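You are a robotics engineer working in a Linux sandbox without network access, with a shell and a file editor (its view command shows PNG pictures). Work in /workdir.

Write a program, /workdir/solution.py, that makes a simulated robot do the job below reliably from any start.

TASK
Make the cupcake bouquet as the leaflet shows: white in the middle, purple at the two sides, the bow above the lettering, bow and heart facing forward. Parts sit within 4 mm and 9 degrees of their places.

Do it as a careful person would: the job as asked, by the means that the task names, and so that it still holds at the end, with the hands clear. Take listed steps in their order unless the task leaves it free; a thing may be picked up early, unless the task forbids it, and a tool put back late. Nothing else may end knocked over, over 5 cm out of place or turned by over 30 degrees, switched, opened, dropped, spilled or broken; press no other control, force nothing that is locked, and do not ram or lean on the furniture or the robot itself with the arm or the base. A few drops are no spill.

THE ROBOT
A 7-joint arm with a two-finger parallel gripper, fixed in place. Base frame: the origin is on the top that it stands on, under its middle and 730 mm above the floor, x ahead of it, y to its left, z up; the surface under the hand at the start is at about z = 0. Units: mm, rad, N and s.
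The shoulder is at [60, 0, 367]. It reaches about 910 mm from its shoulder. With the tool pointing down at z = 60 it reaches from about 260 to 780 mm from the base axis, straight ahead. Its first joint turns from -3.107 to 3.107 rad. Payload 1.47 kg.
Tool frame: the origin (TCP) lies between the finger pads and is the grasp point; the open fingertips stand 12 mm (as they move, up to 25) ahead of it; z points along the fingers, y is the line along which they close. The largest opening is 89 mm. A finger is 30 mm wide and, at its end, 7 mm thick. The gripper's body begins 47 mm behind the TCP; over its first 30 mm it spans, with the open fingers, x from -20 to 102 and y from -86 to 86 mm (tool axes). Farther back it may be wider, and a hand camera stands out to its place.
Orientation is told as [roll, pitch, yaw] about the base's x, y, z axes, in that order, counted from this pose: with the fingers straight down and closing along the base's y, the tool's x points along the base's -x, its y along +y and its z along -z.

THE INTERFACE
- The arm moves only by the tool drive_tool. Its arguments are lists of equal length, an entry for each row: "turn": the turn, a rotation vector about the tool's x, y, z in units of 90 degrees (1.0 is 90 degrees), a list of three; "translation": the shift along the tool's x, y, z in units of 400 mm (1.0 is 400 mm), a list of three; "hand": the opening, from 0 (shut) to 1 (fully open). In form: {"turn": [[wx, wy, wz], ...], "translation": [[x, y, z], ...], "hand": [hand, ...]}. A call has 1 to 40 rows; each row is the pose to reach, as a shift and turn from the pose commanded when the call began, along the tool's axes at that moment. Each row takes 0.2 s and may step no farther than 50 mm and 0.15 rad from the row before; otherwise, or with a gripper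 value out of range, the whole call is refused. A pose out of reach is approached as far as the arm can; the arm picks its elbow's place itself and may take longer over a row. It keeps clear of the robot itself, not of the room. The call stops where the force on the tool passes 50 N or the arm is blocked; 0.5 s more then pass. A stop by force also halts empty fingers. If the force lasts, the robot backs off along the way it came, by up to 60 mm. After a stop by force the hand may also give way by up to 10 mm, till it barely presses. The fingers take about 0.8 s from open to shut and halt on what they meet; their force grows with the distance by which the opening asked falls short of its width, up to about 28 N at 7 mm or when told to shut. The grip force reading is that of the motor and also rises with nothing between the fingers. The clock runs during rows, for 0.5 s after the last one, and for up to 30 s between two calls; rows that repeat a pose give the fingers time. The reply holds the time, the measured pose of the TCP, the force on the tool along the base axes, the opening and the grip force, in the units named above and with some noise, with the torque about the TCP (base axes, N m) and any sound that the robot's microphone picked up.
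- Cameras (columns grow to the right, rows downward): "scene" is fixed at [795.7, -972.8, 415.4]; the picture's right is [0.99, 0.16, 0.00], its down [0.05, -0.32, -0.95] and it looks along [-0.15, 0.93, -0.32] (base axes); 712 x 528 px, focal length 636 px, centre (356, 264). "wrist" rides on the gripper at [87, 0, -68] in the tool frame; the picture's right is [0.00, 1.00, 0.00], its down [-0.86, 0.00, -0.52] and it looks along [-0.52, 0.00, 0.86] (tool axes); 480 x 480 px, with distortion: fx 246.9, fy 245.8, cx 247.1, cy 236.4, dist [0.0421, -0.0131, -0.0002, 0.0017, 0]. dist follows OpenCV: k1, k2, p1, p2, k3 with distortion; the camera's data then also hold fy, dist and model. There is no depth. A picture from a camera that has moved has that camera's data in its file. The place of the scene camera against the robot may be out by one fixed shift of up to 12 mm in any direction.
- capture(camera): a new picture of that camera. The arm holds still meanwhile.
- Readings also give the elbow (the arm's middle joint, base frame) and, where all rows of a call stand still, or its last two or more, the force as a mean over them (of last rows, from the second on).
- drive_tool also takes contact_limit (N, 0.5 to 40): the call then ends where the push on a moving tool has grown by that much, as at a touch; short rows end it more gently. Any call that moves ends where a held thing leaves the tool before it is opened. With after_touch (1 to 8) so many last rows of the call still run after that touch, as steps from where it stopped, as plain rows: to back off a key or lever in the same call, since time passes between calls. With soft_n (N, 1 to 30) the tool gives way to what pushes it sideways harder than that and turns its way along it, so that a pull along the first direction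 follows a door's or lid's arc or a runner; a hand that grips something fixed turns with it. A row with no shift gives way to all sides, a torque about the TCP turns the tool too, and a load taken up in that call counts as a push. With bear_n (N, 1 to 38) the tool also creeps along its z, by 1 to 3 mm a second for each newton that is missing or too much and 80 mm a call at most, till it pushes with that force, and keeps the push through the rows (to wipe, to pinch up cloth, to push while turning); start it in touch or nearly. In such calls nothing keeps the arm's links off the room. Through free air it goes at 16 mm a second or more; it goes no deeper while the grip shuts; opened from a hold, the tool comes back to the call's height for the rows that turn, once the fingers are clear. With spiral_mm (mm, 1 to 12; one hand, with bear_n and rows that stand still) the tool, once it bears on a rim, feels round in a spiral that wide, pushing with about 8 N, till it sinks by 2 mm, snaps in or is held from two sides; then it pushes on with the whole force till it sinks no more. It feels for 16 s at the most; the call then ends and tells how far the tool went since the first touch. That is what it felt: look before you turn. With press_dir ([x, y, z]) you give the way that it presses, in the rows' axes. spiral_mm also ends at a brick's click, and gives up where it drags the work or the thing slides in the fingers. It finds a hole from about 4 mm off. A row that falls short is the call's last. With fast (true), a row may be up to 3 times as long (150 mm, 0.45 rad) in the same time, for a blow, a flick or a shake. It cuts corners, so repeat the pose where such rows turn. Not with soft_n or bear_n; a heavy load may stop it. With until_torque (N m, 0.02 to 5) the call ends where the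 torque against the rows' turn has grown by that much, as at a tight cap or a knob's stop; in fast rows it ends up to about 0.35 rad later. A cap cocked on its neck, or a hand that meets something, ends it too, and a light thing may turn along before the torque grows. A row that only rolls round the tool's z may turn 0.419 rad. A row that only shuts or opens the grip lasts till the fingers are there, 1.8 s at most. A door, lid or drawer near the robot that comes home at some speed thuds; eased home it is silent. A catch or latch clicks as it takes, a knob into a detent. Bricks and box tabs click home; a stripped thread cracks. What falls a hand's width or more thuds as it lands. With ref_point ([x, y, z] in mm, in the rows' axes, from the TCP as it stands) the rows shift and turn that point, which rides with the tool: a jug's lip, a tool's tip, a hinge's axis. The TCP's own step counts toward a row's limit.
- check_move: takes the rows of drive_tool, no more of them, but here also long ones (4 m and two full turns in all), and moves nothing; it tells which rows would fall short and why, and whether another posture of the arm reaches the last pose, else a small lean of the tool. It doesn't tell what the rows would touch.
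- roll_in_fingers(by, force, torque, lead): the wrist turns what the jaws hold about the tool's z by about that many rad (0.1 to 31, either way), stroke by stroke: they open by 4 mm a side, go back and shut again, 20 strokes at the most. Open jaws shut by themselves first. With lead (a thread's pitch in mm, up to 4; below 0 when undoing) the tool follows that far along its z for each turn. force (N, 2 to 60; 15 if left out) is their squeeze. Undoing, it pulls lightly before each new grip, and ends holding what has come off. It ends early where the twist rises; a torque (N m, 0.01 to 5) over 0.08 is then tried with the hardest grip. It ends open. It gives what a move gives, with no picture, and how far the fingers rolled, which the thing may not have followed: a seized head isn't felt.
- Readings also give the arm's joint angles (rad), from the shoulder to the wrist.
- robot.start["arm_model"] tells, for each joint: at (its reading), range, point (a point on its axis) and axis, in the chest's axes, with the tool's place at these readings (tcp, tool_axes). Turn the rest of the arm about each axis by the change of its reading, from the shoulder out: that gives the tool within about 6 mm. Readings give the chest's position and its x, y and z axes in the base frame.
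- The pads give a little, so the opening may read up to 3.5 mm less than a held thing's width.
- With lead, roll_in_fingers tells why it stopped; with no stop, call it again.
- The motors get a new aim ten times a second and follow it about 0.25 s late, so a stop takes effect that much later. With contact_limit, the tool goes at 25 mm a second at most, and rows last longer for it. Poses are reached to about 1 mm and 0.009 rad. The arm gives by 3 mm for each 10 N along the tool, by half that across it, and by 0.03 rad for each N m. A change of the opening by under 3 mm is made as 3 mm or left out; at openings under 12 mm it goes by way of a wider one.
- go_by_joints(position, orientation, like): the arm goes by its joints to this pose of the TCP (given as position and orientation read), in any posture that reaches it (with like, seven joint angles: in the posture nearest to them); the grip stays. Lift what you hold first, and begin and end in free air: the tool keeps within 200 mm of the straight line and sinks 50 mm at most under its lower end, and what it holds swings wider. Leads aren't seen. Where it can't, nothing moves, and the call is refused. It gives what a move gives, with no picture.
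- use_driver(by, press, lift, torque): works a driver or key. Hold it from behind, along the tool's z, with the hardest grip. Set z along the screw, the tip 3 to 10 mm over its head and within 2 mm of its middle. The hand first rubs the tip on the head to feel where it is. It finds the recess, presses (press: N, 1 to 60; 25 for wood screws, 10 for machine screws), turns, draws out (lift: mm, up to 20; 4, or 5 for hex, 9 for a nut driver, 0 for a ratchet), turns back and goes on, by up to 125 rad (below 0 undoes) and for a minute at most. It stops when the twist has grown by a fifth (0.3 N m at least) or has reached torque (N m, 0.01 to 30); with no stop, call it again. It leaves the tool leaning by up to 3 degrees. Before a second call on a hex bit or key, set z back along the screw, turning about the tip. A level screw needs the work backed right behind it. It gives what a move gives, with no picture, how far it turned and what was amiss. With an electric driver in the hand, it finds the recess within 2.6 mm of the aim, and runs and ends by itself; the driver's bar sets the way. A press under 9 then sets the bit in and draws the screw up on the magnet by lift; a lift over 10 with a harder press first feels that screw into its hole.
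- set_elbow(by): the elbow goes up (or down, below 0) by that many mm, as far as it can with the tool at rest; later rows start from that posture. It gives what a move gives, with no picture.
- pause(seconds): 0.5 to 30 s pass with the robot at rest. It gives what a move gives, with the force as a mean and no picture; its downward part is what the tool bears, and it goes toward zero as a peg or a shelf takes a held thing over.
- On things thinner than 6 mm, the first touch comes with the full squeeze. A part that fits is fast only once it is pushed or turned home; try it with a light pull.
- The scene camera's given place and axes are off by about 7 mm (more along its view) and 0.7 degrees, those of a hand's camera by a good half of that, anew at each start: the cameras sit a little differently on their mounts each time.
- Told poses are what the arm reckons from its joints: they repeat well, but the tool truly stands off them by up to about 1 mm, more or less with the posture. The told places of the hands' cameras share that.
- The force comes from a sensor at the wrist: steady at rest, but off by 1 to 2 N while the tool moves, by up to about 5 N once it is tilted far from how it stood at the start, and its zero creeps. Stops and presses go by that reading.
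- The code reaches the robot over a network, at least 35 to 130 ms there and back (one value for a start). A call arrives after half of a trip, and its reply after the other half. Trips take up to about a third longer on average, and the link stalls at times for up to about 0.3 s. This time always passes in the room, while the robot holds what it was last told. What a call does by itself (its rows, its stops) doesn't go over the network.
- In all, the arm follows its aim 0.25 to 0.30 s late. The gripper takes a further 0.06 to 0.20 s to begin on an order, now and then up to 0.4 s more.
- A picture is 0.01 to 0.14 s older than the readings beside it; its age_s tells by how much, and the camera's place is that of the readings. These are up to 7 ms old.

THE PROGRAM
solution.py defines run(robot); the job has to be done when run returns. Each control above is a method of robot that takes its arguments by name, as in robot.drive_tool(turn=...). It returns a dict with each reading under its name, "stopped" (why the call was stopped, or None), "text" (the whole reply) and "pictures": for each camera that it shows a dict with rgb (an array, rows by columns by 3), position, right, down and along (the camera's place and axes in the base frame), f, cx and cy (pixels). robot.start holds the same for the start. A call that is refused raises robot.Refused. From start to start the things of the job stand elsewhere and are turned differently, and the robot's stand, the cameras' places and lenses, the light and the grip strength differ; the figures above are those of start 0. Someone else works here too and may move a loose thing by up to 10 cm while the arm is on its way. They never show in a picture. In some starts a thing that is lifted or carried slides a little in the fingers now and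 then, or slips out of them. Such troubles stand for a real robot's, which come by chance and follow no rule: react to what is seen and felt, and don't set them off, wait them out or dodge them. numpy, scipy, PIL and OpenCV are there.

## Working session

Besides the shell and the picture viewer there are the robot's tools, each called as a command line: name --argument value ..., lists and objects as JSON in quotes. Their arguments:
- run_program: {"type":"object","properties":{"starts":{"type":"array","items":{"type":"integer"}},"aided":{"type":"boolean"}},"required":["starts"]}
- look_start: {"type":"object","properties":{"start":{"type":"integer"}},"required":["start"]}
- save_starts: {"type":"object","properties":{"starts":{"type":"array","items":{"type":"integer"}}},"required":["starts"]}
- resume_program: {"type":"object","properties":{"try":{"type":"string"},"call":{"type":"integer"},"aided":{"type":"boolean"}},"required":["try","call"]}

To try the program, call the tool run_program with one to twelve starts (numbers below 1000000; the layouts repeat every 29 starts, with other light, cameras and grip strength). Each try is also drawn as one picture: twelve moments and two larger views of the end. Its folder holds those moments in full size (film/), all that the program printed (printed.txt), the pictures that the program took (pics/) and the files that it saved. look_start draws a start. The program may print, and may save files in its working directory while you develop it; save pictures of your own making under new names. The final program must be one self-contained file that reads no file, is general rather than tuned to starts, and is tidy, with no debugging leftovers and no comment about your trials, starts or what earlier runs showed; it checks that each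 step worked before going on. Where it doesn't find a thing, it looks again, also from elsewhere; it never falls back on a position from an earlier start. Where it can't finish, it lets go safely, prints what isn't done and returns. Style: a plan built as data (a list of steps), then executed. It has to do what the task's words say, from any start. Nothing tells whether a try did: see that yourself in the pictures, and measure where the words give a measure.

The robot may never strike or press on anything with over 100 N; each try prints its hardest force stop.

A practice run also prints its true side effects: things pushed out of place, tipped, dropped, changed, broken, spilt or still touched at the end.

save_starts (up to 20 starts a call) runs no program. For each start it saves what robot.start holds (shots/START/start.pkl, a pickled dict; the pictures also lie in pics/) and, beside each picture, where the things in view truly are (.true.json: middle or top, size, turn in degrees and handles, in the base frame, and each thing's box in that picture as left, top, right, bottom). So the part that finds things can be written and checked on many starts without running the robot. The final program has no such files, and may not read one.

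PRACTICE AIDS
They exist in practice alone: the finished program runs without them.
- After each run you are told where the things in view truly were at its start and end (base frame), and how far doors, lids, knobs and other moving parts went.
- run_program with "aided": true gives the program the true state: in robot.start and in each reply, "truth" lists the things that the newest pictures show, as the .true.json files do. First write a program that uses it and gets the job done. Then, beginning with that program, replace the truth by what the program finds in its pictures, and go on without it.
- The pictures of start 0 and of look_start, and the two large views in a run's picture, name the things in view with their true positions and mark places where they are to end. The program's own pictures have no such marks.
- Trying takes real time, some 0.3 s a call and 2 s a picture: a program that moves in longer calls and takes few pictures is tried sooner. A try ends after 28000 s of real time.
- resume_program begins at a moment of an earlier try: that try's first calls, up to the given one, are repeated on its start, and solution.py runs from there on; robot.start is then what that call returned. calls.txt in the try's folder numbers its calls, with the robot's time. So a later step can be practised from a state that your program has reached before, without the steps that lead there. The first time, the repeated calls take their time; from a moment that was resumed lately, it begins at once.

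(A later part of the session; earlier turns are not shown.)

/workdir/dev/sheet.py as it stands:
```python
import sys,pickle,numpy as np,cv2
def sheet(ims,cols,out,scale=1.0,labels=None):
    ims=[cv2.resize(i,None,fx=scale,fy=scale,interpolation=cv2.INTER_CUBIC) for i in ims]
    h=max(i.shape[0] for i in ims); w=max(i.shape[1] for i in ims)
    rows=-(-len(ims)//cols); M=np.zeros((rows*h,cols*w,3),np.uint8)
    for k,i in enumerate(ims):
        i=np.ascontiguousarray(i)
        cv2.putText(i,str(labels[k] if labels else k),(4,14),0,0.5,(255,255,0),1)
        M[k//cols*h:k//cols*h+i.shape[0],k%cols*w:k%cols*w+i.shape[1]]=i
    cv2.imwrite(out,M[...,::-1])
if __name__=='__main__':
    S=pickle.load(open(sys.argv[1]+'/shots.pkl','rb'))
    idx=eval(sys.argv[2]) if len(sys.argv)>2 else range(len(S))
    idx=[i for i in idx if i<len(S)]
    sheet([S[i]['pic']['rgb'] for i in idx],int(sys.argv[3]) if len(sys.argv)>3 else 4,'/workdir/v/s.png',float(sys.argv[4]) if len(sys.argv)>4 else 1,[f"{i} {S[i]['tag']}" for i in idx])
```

View /workdir/v/s.png

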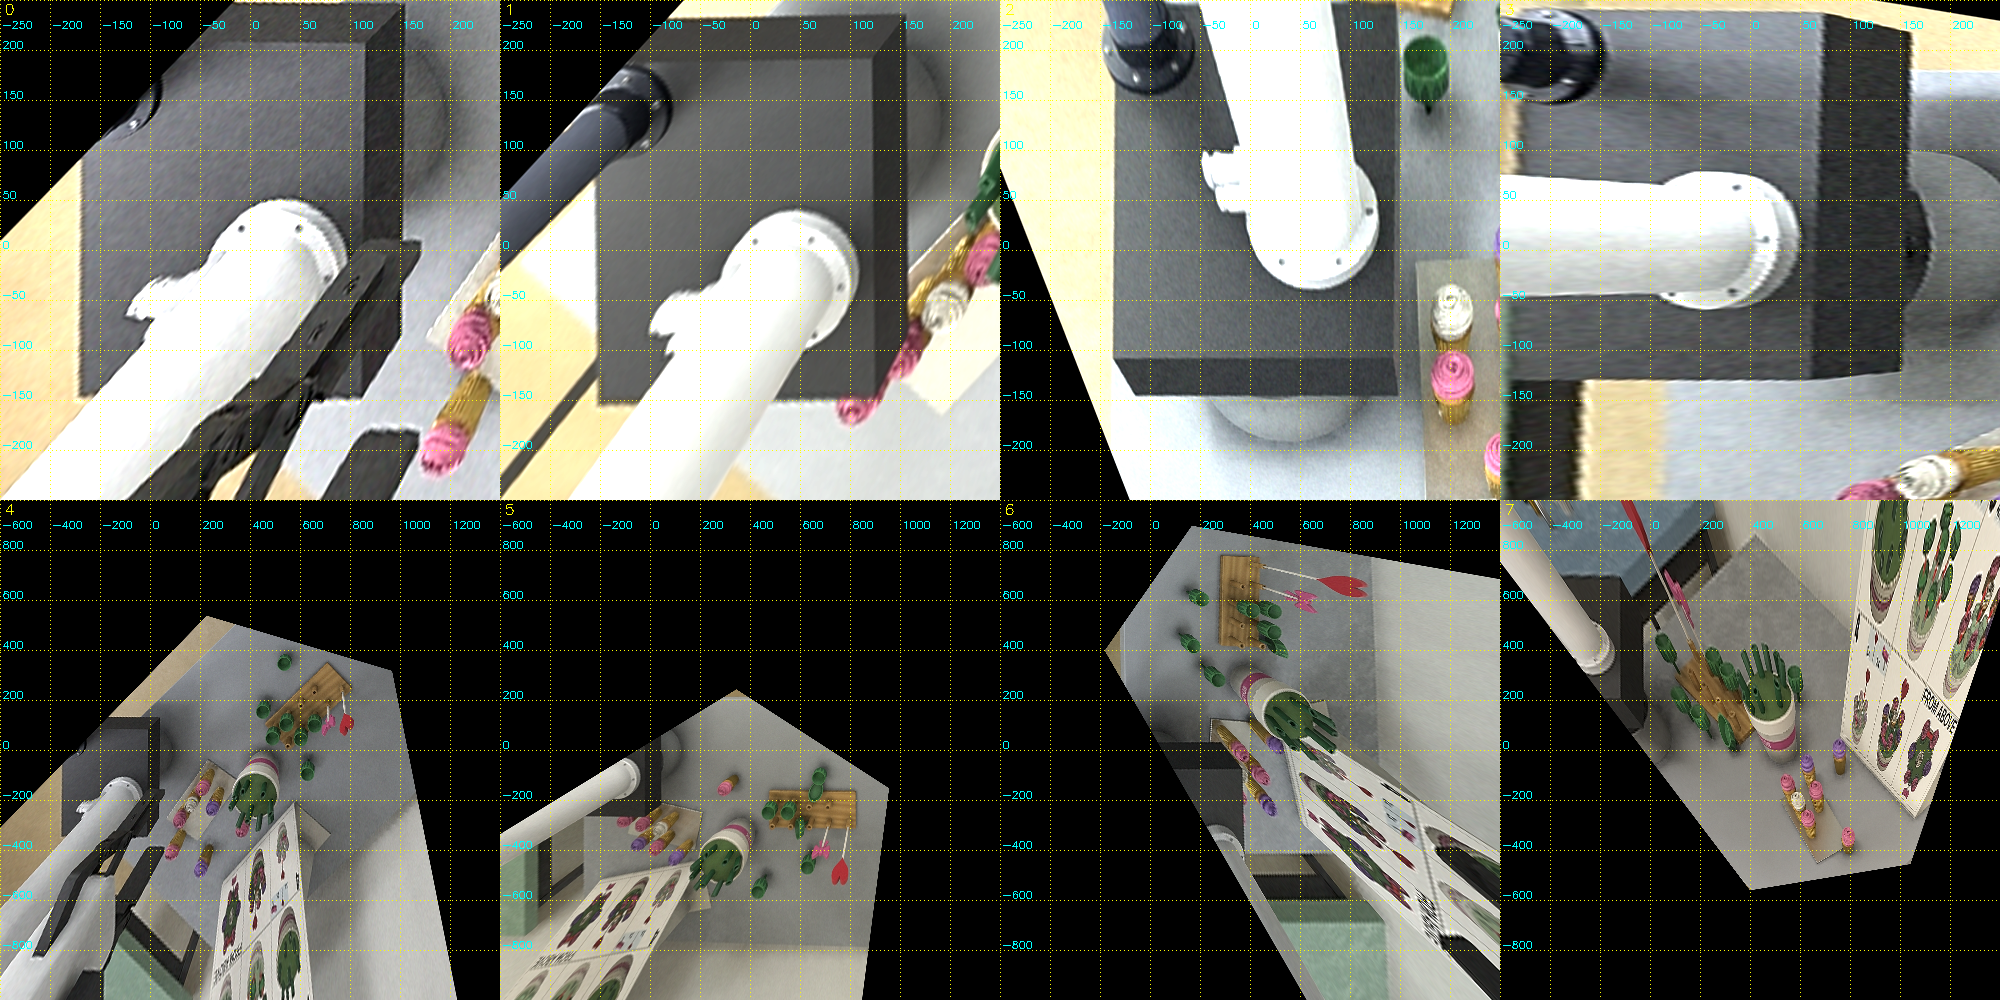

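View /workdir/v/s1.png

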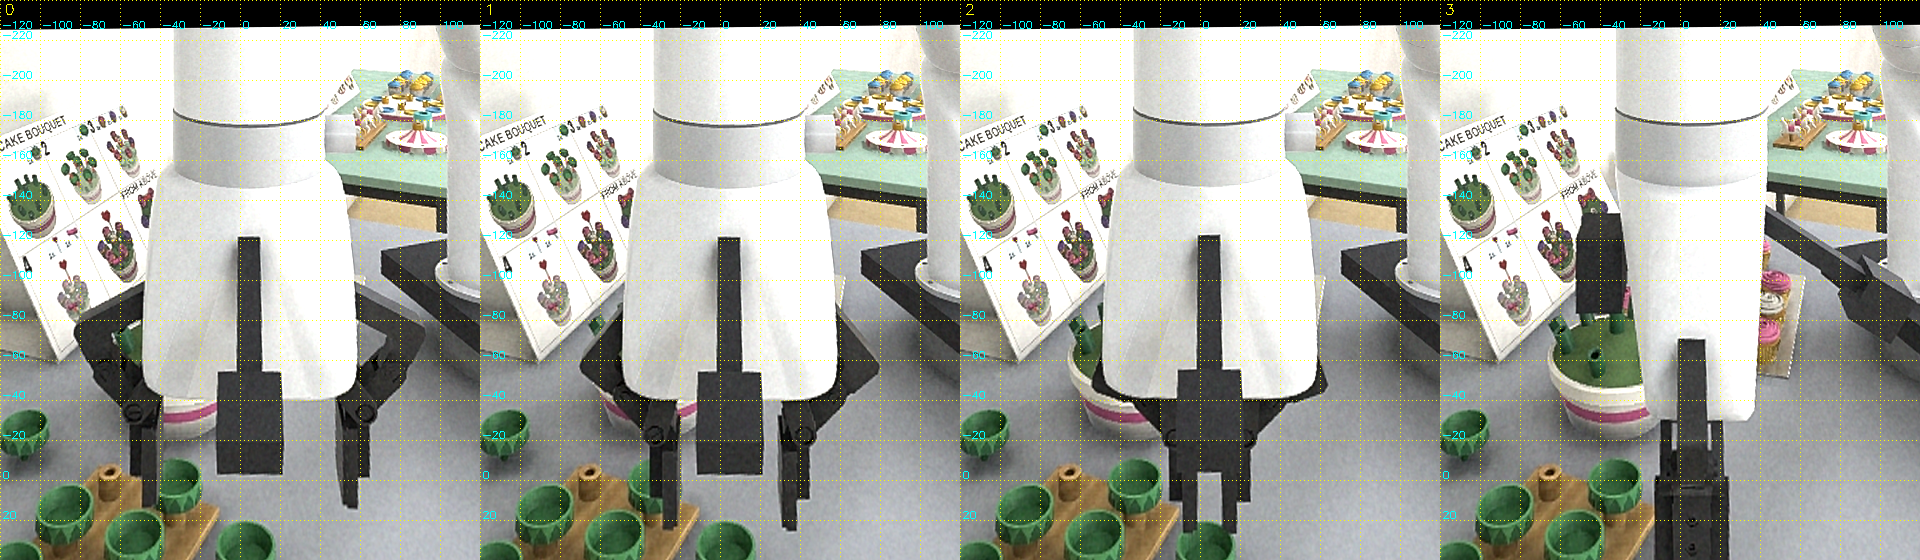

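```bash
cd /workdir; df -h . | tail -1; mkdir -p src; cat > src/10_geometry.py <<'E'
"""Builds the cupcake bouquet: seven stem cups, seven cupcakes, then the heart and the bow.

Everything is found with the wrist camera, by fitting shape models to the edges in its pictures.
Grips and paths are chosen with a model of the arm and of what stands on the table.
Lengths are in mm, angles in rad, forces in N.
"""
import itertools
import math
from collections import namedtuple

import cv2
import numpy as np
from scipy.optimize import least_squares
from scipy.spatial.transform import Rotation


# ---------------------------------------------------------------- poses (4 x 4 matrices)

X, Y, Z = np.eye(3)
DEG = math.pi / 180


def unit(v):
    v = np.asarray(v, float)
    return v / (np.linalg.norm(v, axis=-1, keepdims=True) + 1e-12)


def wrap(angle):
    return (angle + math.pi) % (2 * math.pi) - math.pi


def around(count):
    return np.arange(count) * 2 * math.pi / count


def about(axis, angle):
    """Rotation matrices about coordinate axis 0, 1 or 2."""
    angle = np.asarray(angle, float)
    i, j = (axis + 1) % 3, (axis + 2) % 3
    m = np.zeros(angle.shape + (3, 3))
    m[..., axis, axis] = 1
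    m[..., i, i] = m[..., j, j] = np.cos(angle)
    m[..., j, i] = np.sin(angle)
    m[..., i, j] = -m[..., j, i]
    return m


def pose(place=(0, 0, 0), axes=np.eye(3)):
    place = np.asarray(place, float)
    t = np.zeros(np.broadcast_shapes(place.shape[:-1], axes.shape[:-2]) + (4, 4))
    t[..., :3, :3], t[..., :3, 3], t[..., 3, 3] = axes, place, 1
    return t


def turn(axis, angle):
    return pose(axes=about(axis, angle))


def twist(vector):
    """The pose given by a shift and a rotation vector."""
    return pose(vector[:3], Rotation.from_rotvec(vector[3:6]).as_matrix())


def untwist(t):
    return np.r_[t[:3, 3], Rotation.from_matrix(t[:3, :3]).as_rotvec()]


def axes_along(z, x_hint):
    z = unit(z)
    x = unit(x_hint - z * (x_hint @ z))
    return np.c_[x, np.cross(z, x), z]


def apply(t, points):
    return np.asarray(points, float) @ t[:3, :3].T + t[:3, 3]


def angle_between(a, b):
    return math.acos(np.clip(unit(a) @ unit(b), -1, 1))


def apart(a, b):
    """Distance and angle between two poses."""
    step = untwist(inv(a) @ b)
    return norm(step[:3]), norm(step[3:])


inv, norm = np.linalg.inv, np.linalg.norm
E
cat > src/20_kinematics.py <<'E'


# ---------------------------------------------------------------- the arm's shape

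SHOULDER = np.array([60.0, 0, 367])
UPPER_ARM = np.array([52.5, 0, 293])
FOREARM = np.array([-77.5, 0, 342.5])
WRIST_TO_TCP = np.array([-76.0, 0, 246.8])
FLANGE_AXES = np.diag([-1.0, -1, 1])
DOWN_AXES = np.diag([-1.0, 1, -1])
JOINT_MIN = np.array([-3.054, -2.024, -3.054, 0.4, -3.054, -1.658, -3.054])  # 0.4: elbow straight
JOINT_MAX = np.array([3.054, 2.059, 3.054, 3.159, 3.054, 3.106, 3.054])
FULL_OPENING = 89.0


def forward(q):
    """Tool pose, elbow and wrist for joint angles (..., 7)."""
    q = np.moveaxis(np.asarray(q, float), -1, 0)
    upper = about(2, q[0]) @ about(1, q[1]) @ about(2, q[2])
    fore = upper @ about(1, q[3])
    hand = fore @ about(2, q[4]) @ about(1, q[5])
    elbow = SHOULDER + upper @ UPPER_ARM
    wrist = elbow + fore @ FOREARM
    return pose(wrist + hand @ WRIST_TO_TCP, hand @ about(2, q[6]) @ FLANGE_AXES), elbow, wrist


def joint_solutions(tools, samples):
    """Postures for tool poses (n, 4, 4), sampled over the last joint, and the pose each is for."""
    index = np.repeat(np.arange(len(tools)), samples)
    q7 = np.tile(np.linspace(-2.95, 2.95, samples), len(tools))
    hand = tools[index, :3, :3] @ FLANGE_AXES @ about(2, -q7)
    reach = np.einsum('nji,nj->ni', hand, tools[index, :3, 3] - SHOULDER) - WRIST_TO_TCP
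    a, b = norm(UPPER_ARM), norm(FOREARM)
    with np.errstate(invalid='ignore', divide='ignore'):
        bend = np.arccos(((reach ** 2).sum(1) - a * a - b * b) / (2 * a * b))
        q4 = angle_between(UPPER_ARM, FOREARM) + bend
        span = about(1, -q4) @ UPPER_ARM + FOREARM
        roll = np.arcsin(-reach[:, 1] / span[:, 0])
    ok = np.isfinite(roll)
    index, q7, hand, reach, q4, span, roll = (v[ok] for v in (index, q7, hand, reach, q4, span, roll))
    found = []
    for q5 in (roll, wrap(math.pi - roll)):
        q6 = wrap(np.arctan2(span[:, 0] * np.cos(q5), span[:, 2]) - np.arctan2(reach[:, 0], reach[:, 2]))
        m = hand @ about(1, -q6) @ about(2, -q5) @ about(1, -q4)
        for s in (1, -1):
            found.append(np.c_[np.arctan2(s * m[:, 1, 2], s * m[:, 0, 2]),
                               s * np.arccos(np.clip(m[:, 2, 2], -1, 1)),
                               np.arctan2(s * m[:, 2, 1], -s * m[:, 2, 0]), q4, q5, q6, q7])
    q, index = np.vstack(found), np.tile(index, 4)
    ok = (joint_room(q) > 0.08).all(1)
    return q[ok], index[ok]


def joint_room(q):
    return np.minimum(q - JOINT_MIN, JOINT_MAX - q)


def awkwardness(q):
    """Low with the elbow up and every joint far from its ends."""
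    cramped = (np.maximum(0, 1 - joint_room(q) / 0.45) ** 2).sum(-1)
    return 1.5 * q[..., 2] ** 2 + 0.15 * q[..., 4] ** 2 + 0.03 * q[..., 6] ** 2 + 4 * cramped


def postures(tools, near=None, samples=90):
    """The best posture for each tool pose, if asked close to a given one; NaN where there is none."""
    tools = np.asarray(tools)
    q, index = joint_solutions(tools, samples)
    cost = awkwardness(q)
    if near is not None:
        cost = 0.1 * cost + ((q - np.broadcast_to(near, (len(tools), 7))[index]) ** 2).sum(1)
    order = np.lexsort((cost, index))
    solved, first = np.unique(index[order], return_index=True)
    best = np.full((len(tools), 7), np.nan)
    best[solved] = q[order[first]]
    return best


def fingertip(opening):
    """How far ahead of the TCP the fingertips stand: they swing on links 55 mm long."""
    return math.sqrt(55 ** 2 - (opening / 2 - 9) ** 2) - 30


def hand_balls(opening):
    """Balls (x, y, z, radius) that fill the fingers, the gripper and its camera, in tool axes."""
    half, tip = opening / 2, fingertip(opening)
    finger = [(x, half + 3.5, tip - back, 3.8) for x in (-11.5, -4, 4, 11.5) for back in (3.5, 10)]
    finger += [(x, half + 6.5, tip - back, 7.5) for x in (-8, 8) for back in (19, 31)]
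    finger += [(x, half + 11, tip - 46, 11) for x in (-5, 5)]
    finger += [(0, half + 21, tip - 64, 12), (0, half + 32, tip - 85, 11)]
    side = finger + [(0, 31, -68, 24), (0, 40, -58, 14), (0, 22, -100, 31), (0, 15, -135, 37)]
    middle = [(0, 0, -68, 24), (-38, 0, -100, 22), (-38, 0, -120, 22), (93, 0, -78, 23),
              (68, 0, -104, 10), (50, 0, -122, 10), (0, 0, -175, 41), (0, 0, -215, 43), (0, 0, -255, 45)]
    return np.array(side + [(x, -y, z, r) for x, y, z, r in side] + middle, float)


def robot_balls(q, hand):
    """Centres (n, k, 3) and radii (k) of the balls that fill the hand and the arm in postures q."""
    tool, elbow, wrist = forward(q)
    centres = hand[:, :3] @ tool[:, :3, :3].transpose(0, 2, 1) + tool[:, None, :3, 3]
    share = np.linspace(0, 1, 7)[:, None]
    forearm = elbow[:, None] * (1 - share) + wrist[:, None] * share
    return np.concatenate([centres, forearm], 1), np.r_[hand[:, 3], 62, 62, 58, 55, 52, 52, 55]
E
cat > dev/world0.py <<'E'
Solid = namedtuple('Solid', 'pose half round')
def box(lo,hi):
    lo,hi=np.array(lo,float),np.array(hi,float); return Solid(pose((lo+hi)/2),(hi-lo)/2,False)
def post(r,z0,z1,x=0,y=0): return Solid(pose((x,y,(z0+z1)/2)),np.array([r,r,(z1-z0)/2]),True)
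STAND=[box((-130,-126,85),(141,216,119)),post(112,0,85),post(64,119,135,60),post(50,135,300,60),post(80,300,430,60),post(32,119,1500,-100,170)]
def clearance(centres,radii,solids):
    gap=centres[...,2]-radii
    for s in solids:
        d=np.abs((centres-s.pose[:3,3])@s.pose[:3,:3])
        d=np.stack([np.hypot(d[...,0],d[...,1])-s.half[0],d[...,2]-s.half[2]],-1) if s.round else d-s.half
        gap=np.minimum(gap,norm(np.maximum(d,0),axis=-1)+np.minimum(d.max(-1),0)-radii)
    return gap.min(-1)
E
cat > dev/rec.py <<'E'
import pickle as _pk, time as _time
class Rec:
    def __init__(s,r):
        s._r=r; s.Refused=r.Refused; s.start=r.start; s.log=[('start',{},s._strip(r.start))]; s.tag=''; s.truth={}
    def _strip(s,d):
        return {k:({c:{a:b for a,b in p.items() if a!='rgb'} for c,p in v.items()} if k=='pictures' else v) for k,v in d.items()}
    def __getattr__(s,n):
        def f(**k):
            try: d=getattr(s._r,n)(**k)
            except s.Refused as e:
                s.log.append((n,k,str(e))); raise
            e=s._strip(d); e['tag']=s.tag; s.log.append((n,k,e)); return d
        return f
    def save(s): _pk.dump(s.log,open('log.pkl','wb'))
E
cat > dev/e5.py <<'E'
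def run(robot):
    r=Rec(robot)
    try: collect(r)
    finally: r.save()
def collect(r):
    t0=_time.time()
    rng=np.random.default_rng(int(r.start['position'][0]*10))
    d=r.start; w=d['pictures']['wrist']
    tool=pose(d['position'],Rotation.from_euler('xyz',d['orientation']).as_matrix()@DOWN_AXES)
    mount=inv(tool)@pose(w['position'],Rotation.from_matrix(np.c_[w['right'],w['down'],w['along']]).as_matrix())
    truth={}
    state={'q':np.array(d['joint angles'])}
    def note(d):
        for t in d.get('truth',[]): truth[(t['name'],round(t['centre'][0]/15),round(t['centre'][1]/15))]=t
    note(d)
    def jgo(T):
        q=postures([T],samples=360)[0]
        if np.isnan(q[0]): print('noik',T[:3,3]); return False
        try: d=r.go_by_joints(position=T[:3,3].tolist(),orientation=Rotation.from_matrix(T[:3,:3]@DOWN_AXES).as_euler('xyz').tolist(),like=q.tolist())
        except r.Refused as e: print('refused',r.tag,T[:3,3].round(),state['q'],q.round(2),e); return False
        state['q']=np.array(d['joint angles'])
        if d['stopped'] or np.abs(q-d['joint angles']).max()>.2: print(r.tag,d['stopped'],q.round(2),d['joint angles'])
        return True
    def cam(place,look,up): 
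        A=axes_along(look,np.cross(-np.asarray(up,float),look)); return pose(place,A)@inv(mount)
    azs=np.radians([-100,-55,-10,35,80])
    if math.atan2(tool[1,3],tool[0,3]-60)>0: azs=azs[::-1]
    r.tag='up'; a=math.atan2(tool[1,3],tool[0,3]-60); u=about(2,a)@X
    jgo(pose(SHOULDER*X+u*420+Z*420,axes_along(-Z,u)))
    for az,(rad,z,t) in [(a,(520,490,-28)) for a in azs]+[(a,(400,560,8)) for a in azs[::-1]]:
        u=about(2,az)@X; r.tag='survey'
        if jgo(cam(SHOULDER*X+u*rad+Z*z,u*math.sin(t*DEG)-Z*math.cos(t*DEG),u)): note(r.capture(camera='wrist'))
    solids=list(STAND)
    for t in truth.values():
        T=pose(t['centre'],about(2,t['yaw']*DEG))
        if t['name']=='leaflet': solids.append(Solid(T@pose((0,-15,0),about(0,-31*DEG)),np.array([215,10,160]),False))
        else: solids.append(Solid(T,np.array(t['size'])/2,False))
    print(sorted({k[0] for k in truth}))
    H=hand_balls(89)
    def look(tag,c,dist,off,tries=150,pref=None):
        Ts=[]
        for _ in range(tries):
            a,b=rng.uniform(0,6.28,2)
            if pref is not None: a=pref[0]+rng.normal()*.3; b=pref[1]+rng.normal()*.2
            l=about(2,a)@X*math.sin(off*DEG)-Z*math.cos(off*DEG)
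            Ts.append(cam(c-l*dist,l,about(2,b)@X))
        Ts=np.array(Ts); q=postures(Ts); Hs=Ts.copy(); Hs[:,2,3]=np.maximum(330,Hs[:,2,3]); qh=postures(Hs)
        ok=np.isfinite(q[:,0])&np.isfinite(qh[:,0]); Ts,Hs,q,qh=Ts[ok],Hs[ok],q[ok],qh[ok]
        if not len(q): print('skip',tag); return
        gap=np.min([clearance(*robot_balls(q+(qh-q)*s,H),solids) for s in (0,.25,.5,.75,1)],0)
        cost=awkwardness(q)+awkwardness(qh)+(3 if pref is None else 0)*Ts[:,2,2]+100*(gap<22)+100*(np.abs(q-qh).max(1)>1.2)
        i=cost.argmin()
        if cost[i]>50: print('skip',tag); return
        r.tag=tag
        if jgo(Hs[i]) and jgo(Ts[i]): note(r.capture(camera='wrist')); jgo(Hs[i])
    things=list(truth.values())
    pot=[t for t in things if 'pot' in t['name']][0]; c=np.r_[pot['centre'][:2],100]; a=math.atan2(c[1],c[0]-60)
    for dist,off,pref in [(170,0,(0,a)),(170,25,(a+math.pi,a)),(170,22,(a+1.05,a-2.1)),(170,22,(a-1.05,a+2.1)),(280,10,(a+math.pi,a))]: look('pot',c,dist,off,40,pref)
    r.drive_tool(turn=[[0,0,0]],translation=[[0,0,0]],hand=[64/89])
    seen=[]
    for t in things:
        c=np.array(t['centre']); n=t['name']
        if any(norm(c-s)<20 for s in seen): continue
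        if t['tilt']>3 and 'cup' in n or 'white' in n or 'bow' in n or 'heart' in n or ('cup' in n and 'board' not in n and rng.random()<.15):
            seen.append(c.copy())
            if 'pick' in n: c[2]=t['foot_top_z'][1]-30
            look(n,c,175,rng.uniform(25,40))
    print('real',_time.time()-t0)
E
cat src/10_geometry.py src/20_kinematics.py dev/world0.py dev/rec.py dev/e5.py > solution.py; python3 - <<'E'
exec(open('/workdir/solution.py').read())
q=np.random.default_rng(0).uniform(JOINT_MIN+.3,JOINT_MAX-.3,(500,7)); T=forward(q)[0]
t=_time.time(); Q=postures(T); print(_time.time()-t,np.isnan(Q[:,0]).sum(),np.nanmax(np.abs(forward(Q)[0]-T)))
E
```

```text
/dev/vda        252G  1.6G   80G   2% /
0.058121681213378906 0 2.9615421226480976e-11
```

run_program --starts '[11,28]' --aided true

```text
start 11: the program ran to its end; ended at 96 s after 65 calls; force stops 0; side effects: none; picture: runs/007_start11/film.png
truly, at the start (base frame, mm): bouquet pot middle [442.0, -74.0, 59.0], turned -135.0 degrees; green stem cup middle [726.0, 307.0, 15.0], turned 149.0 degrees; green stem cup middle [475.0, 322.0, 19.0], turned 139.0 degrees; green stem cup middle [721.0, 113.0, 29.0], turned -133.0 degrees; green stem cup middle [396.0, 229.0, 19.0], turned -72.0 degrees; green stem cup middle [265.0, 89.0, 19.0], turned -51.0 degrees; green stem cup middle [638.0, -21.0, 20.0], turned 138.0 degrees; green stem cup middle [645.0, 111.0, 24.0], turned 20.0 degrees; white rose cupcake middle [175.0, -172.0, 28.0], turned 148.0 degrees; purple rose cupcake middle [230.0, -316.0, 26.0], turned -115.0 degrees; pink rose cupcake middle [211.0, -112.0, 28.0], turned -118.0 degrees; pink rose cupcake middle [101.0, -291.0, 28.0], turned -71.0 degrees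; purple rose cupcake middle [292.0, -127.0, 28.0], turned -23.0 degrees; pink rose cupcake middle [138.0, -232.0, 28.0], turned 23.0 degrees; pink rose cupcake middle [417.0, -243.0, 24.0], turned -7.0 degrees; pink bow pick middle [769.0, 164.0, 55.0], turned -133.0 degrees
truly, at the end (base frame, mm): bouquet pot middle [442.0, -74.0, 59.0], turned -135.0 degrees; green stem cup middle [726.0, 307.0, 15.0], turned 149.0 degrees; green stem cup middle [475.0, 322.0, 19.0], turned 139.0 degrees; green stem cup middle [721.0, 113.0, 29.0], turned -133.0 degrees; green stem cup middle [396.0, 229.0, 19.0], turned -72.0 degrees; green stem cup middle [265.0, 89.0, 19.0], turned -51.0 degrees; green stem cup middle [638.0, -21.0, 20.0], turned 138.0 degrees; green stem cup middle [645.0, 111.0, 24.0], turned 20.0 degrees; white rose cupcake middle [175.0, -172.0, 28.0], turned 148.0 degrees; purple rose cupcake middle [230.0, -316.0, 26.0], turned -115.0 degrees; pink rose cupcake middle [211.0, -112.0, 28.0], turned -118.0 degrees; pink rose cupcake middle [101.0, -291.0, 28.0], turned -71.0 degrees; purple rose cupcake middle [292.0, -127.0, 28.0], turned -23.0 degrees; pink rose cupcake middle [138.0, -232.0, 28.0], turned 23.0 degrees; pink rose cupcake middle [417.0, -243.0, 24.0], turned -7.0 degrees; pink bow pick middle [769.0, 164.0, 55.0], turned -133.0 degrees
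refused survey [ 275. -308.  454.] [-1.754 -0.873  0.009  2.663  0.014  0.667 -0.012] [-0.95 -0.87 -0.    2.66 -0.01  0.67  0.01] it found no way there; nothing moved
['bouquet pot', 'green stem cup', 'pink bow pick', 'pink rose cupcake', 'purple rose cupcake', 'white rose cupcake']
skip pot
real 49.490912675857544

start 28: the program ran to its end; ended at 78 s after 53 calls; force stops 0; side effects: none; picture: runs/007_start28/film.png
truly, at the start (base frame, mm): bouquet pot middle [440.0, 197.0, 59.0], turned -1.0 degrees; green stem cup middle [321.0, 643.0, 27.0], turned 22.0 degrees; green stem cup middle [116.0, 371.0, 19.0], turned 173.0 degrees; green stem cup middle [390.0, 530.0, 29.0], turned -82.0 degrees; green stem cup middle [326.0, 451.0, 29.0], turned -82.0 degrees; green stem cup middle [201.0, 214.0, 19.0], turned -147.0 degrees; green stem cup middle [409.0, 392.0, 29.0], turned -82.0 degrees; green stem cup middle [400.0, 461.0, 29.0], turned -82.0 degrees; white rose cupcake middle [181.0, -57.0, 28.0], turned -169.0 degrees; purple rose cupcake middle [499.0, -147.0, 24.0], turned 149.0 degrees; pink rose cupcake middle [168.0, 12.0, 28.0], turned -75.0 degrees; pink rose cupcake middle [208.0, -194.0, 28.0], turned -28.0 degrees; purple rose cupcake middle [441.0, 43.0, 24.0], turned -48.0 degrees; pink rose cupcake middle [194.0, -125.0, 28.0], turned 66.0 degrees; pink rose cupcake middle [266.0, -86.0, 28.0], turned 178.0 degrees; pink bow pick middle [381.0, 600.0, 55.0], turned -82.0 degrees
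truly, at the end (base frame, mm): bouquet pot middle [440.0, 197.0, 59.0], turned -1.0 degrees; green stem cup middle [321.0, 643.0, 27.0], turned 22.0 degrees; green stem cup middle [116.0, 371.0, 19.0], turned 173.0 degrees; green stem cup middle [390.0, 530.0, 29.0], turned -82.0 degrees; green stem cup middle [326.0, 451.0, 29.0], turned -82.0 degrees; green stem cup middle [201.0, 214.0, 19.0], turned -147.0 degrees; green stem cup middle [409.0, 392.0, 29.0], turned -82.0 degrees; green stem cup middle [400.0, 461.0, 29.0], turned -82.0 degrees; white rose cupcake middle [181.0, -57.0, 28.0], turned -169.0 degrees; purple rose cupcake middle [499.0, -147.0, 24.0], turned 149.0 degrees; pink rose cupcake middle [168.0, 12.0, 28.0], turned -75.0 degrees; pink rose cupcake middle [208.0, -194.0, 28.0], turned -28.0 degrees; purple rose cupcake middle [441.0, 43.0, 24.0], turned -48.0 degrees; pink rose cupcake middle [194.0, -125.0, 28.0], turned 66.0 degrees; pink rose cupcake middle [266.0, -86.0, 28.0], turned 178.0 degrees; pink bow pick middle [381.0, 600.0, 55.0], turned -82.0 degrees
refused survey [ 275. -308.  453.] [-1.754 -0.871  0.007  2.663  0.014  0.661 -0.012] [-0.97 -0.87  0.01  2.66  0.01  0.67 -0.01] it found no way there; nothing moved
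['bouquet pot', 'green stem cup', 'pink bow pick', 'pink rose cupcake', 'purple rose cupcake', 'white rose cupcake']
real 41.722638845443726
```

```bash
cd /workdir; cat > dev/load.py <<'E'
import pickle,glob,cv2,numpy as np,sys,json,os
sys.path.insert(0,'/workdir/dev')
from sheet import sheet
np.set_printoptions(precision=2,suppress=True,linewidth=170)
def load(run):
    L=pickle.load(open(run+'/log.pkl','rb'))
    files={c:sorted(glob.glob(run+f'/pics/*_{c}.png'),key=lambda f:int(os.path.basename(f).split('_')[0])) for c in('wrist','scene')}
    for n,k,d in L:
        if isinstance(d,dict):
            for c,p in d.get('pictures',{}).items(): p['rgb']=cv2.imread(files[c].pop(0))[...,::-1].copy()
    return L
def shots(L): return [(d.get('tag',''),d['pictures']['wrist']) for n,k,d in L if isinstance(d,dict) and 'wrist' in d.get('pictures',{})]
if __name__=='__main__':
    S=shots(load(sys.argv[1])); idx=[i for i in eval(sys.argv[2]) if i<len(S)]
    sheet([S[i][1]['rgb'] for i in idx],int(sys.argv[3]),'/workdir/v/s.png',float(sys.argv[4]),[f'{i%len(S)} {S[i][0]}' for i in idx])
E
python3 dev/load.py runs/007_start11 "range(1,16)" 5 0.8
```

```text
(no output)
```

View /workdir/v/s.png

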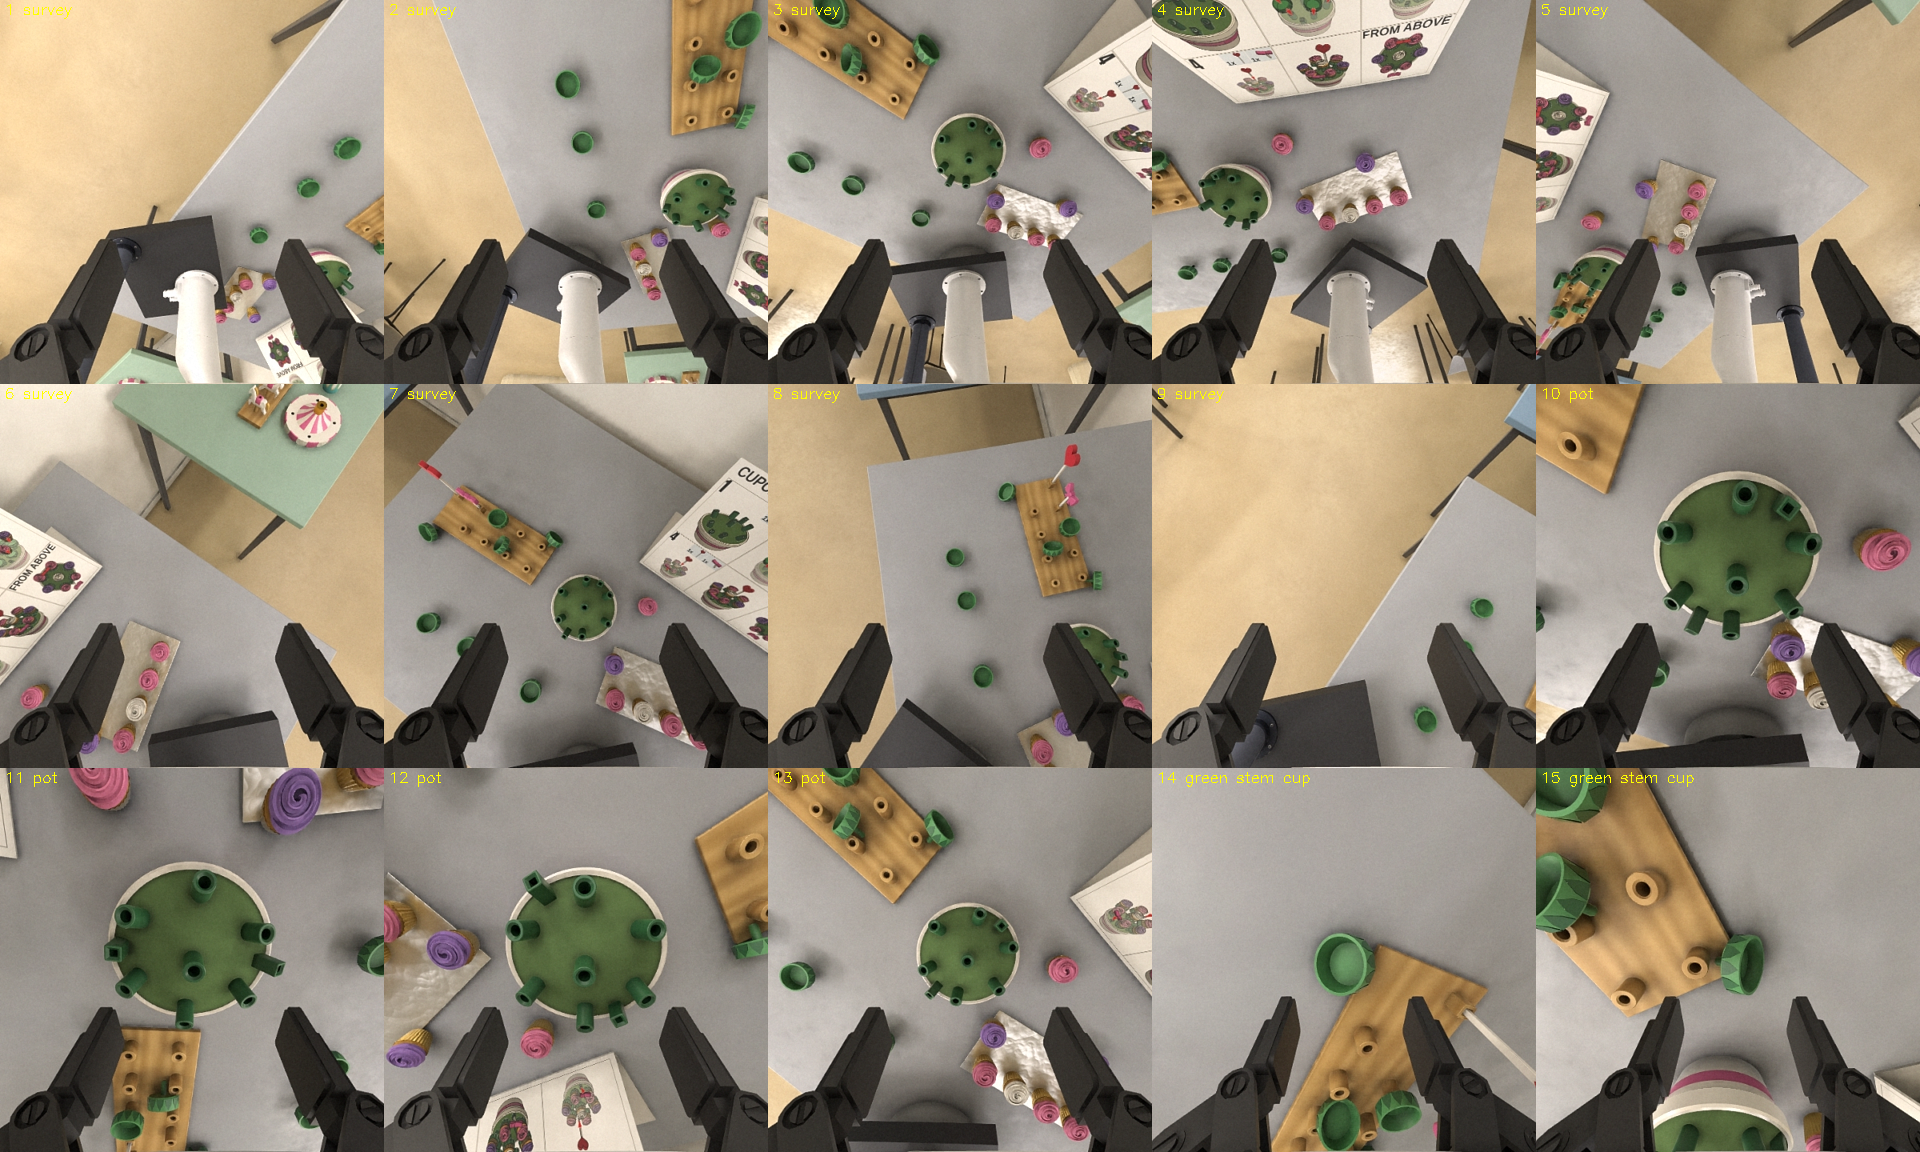

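```bash
cd /workdir; sed -i 's/(400,560,8)/(500,540,3)/; s/(520,490,-28)/(480,470,-26)/' dev/e5.py; sed -i '/print(sorted/d' dev/e5.py; cat src/10_geometry.py src/20_kinematics.py dev/world0.py dev/rec.py dev/e5.py > solution.py
```

```text
(no output)
```

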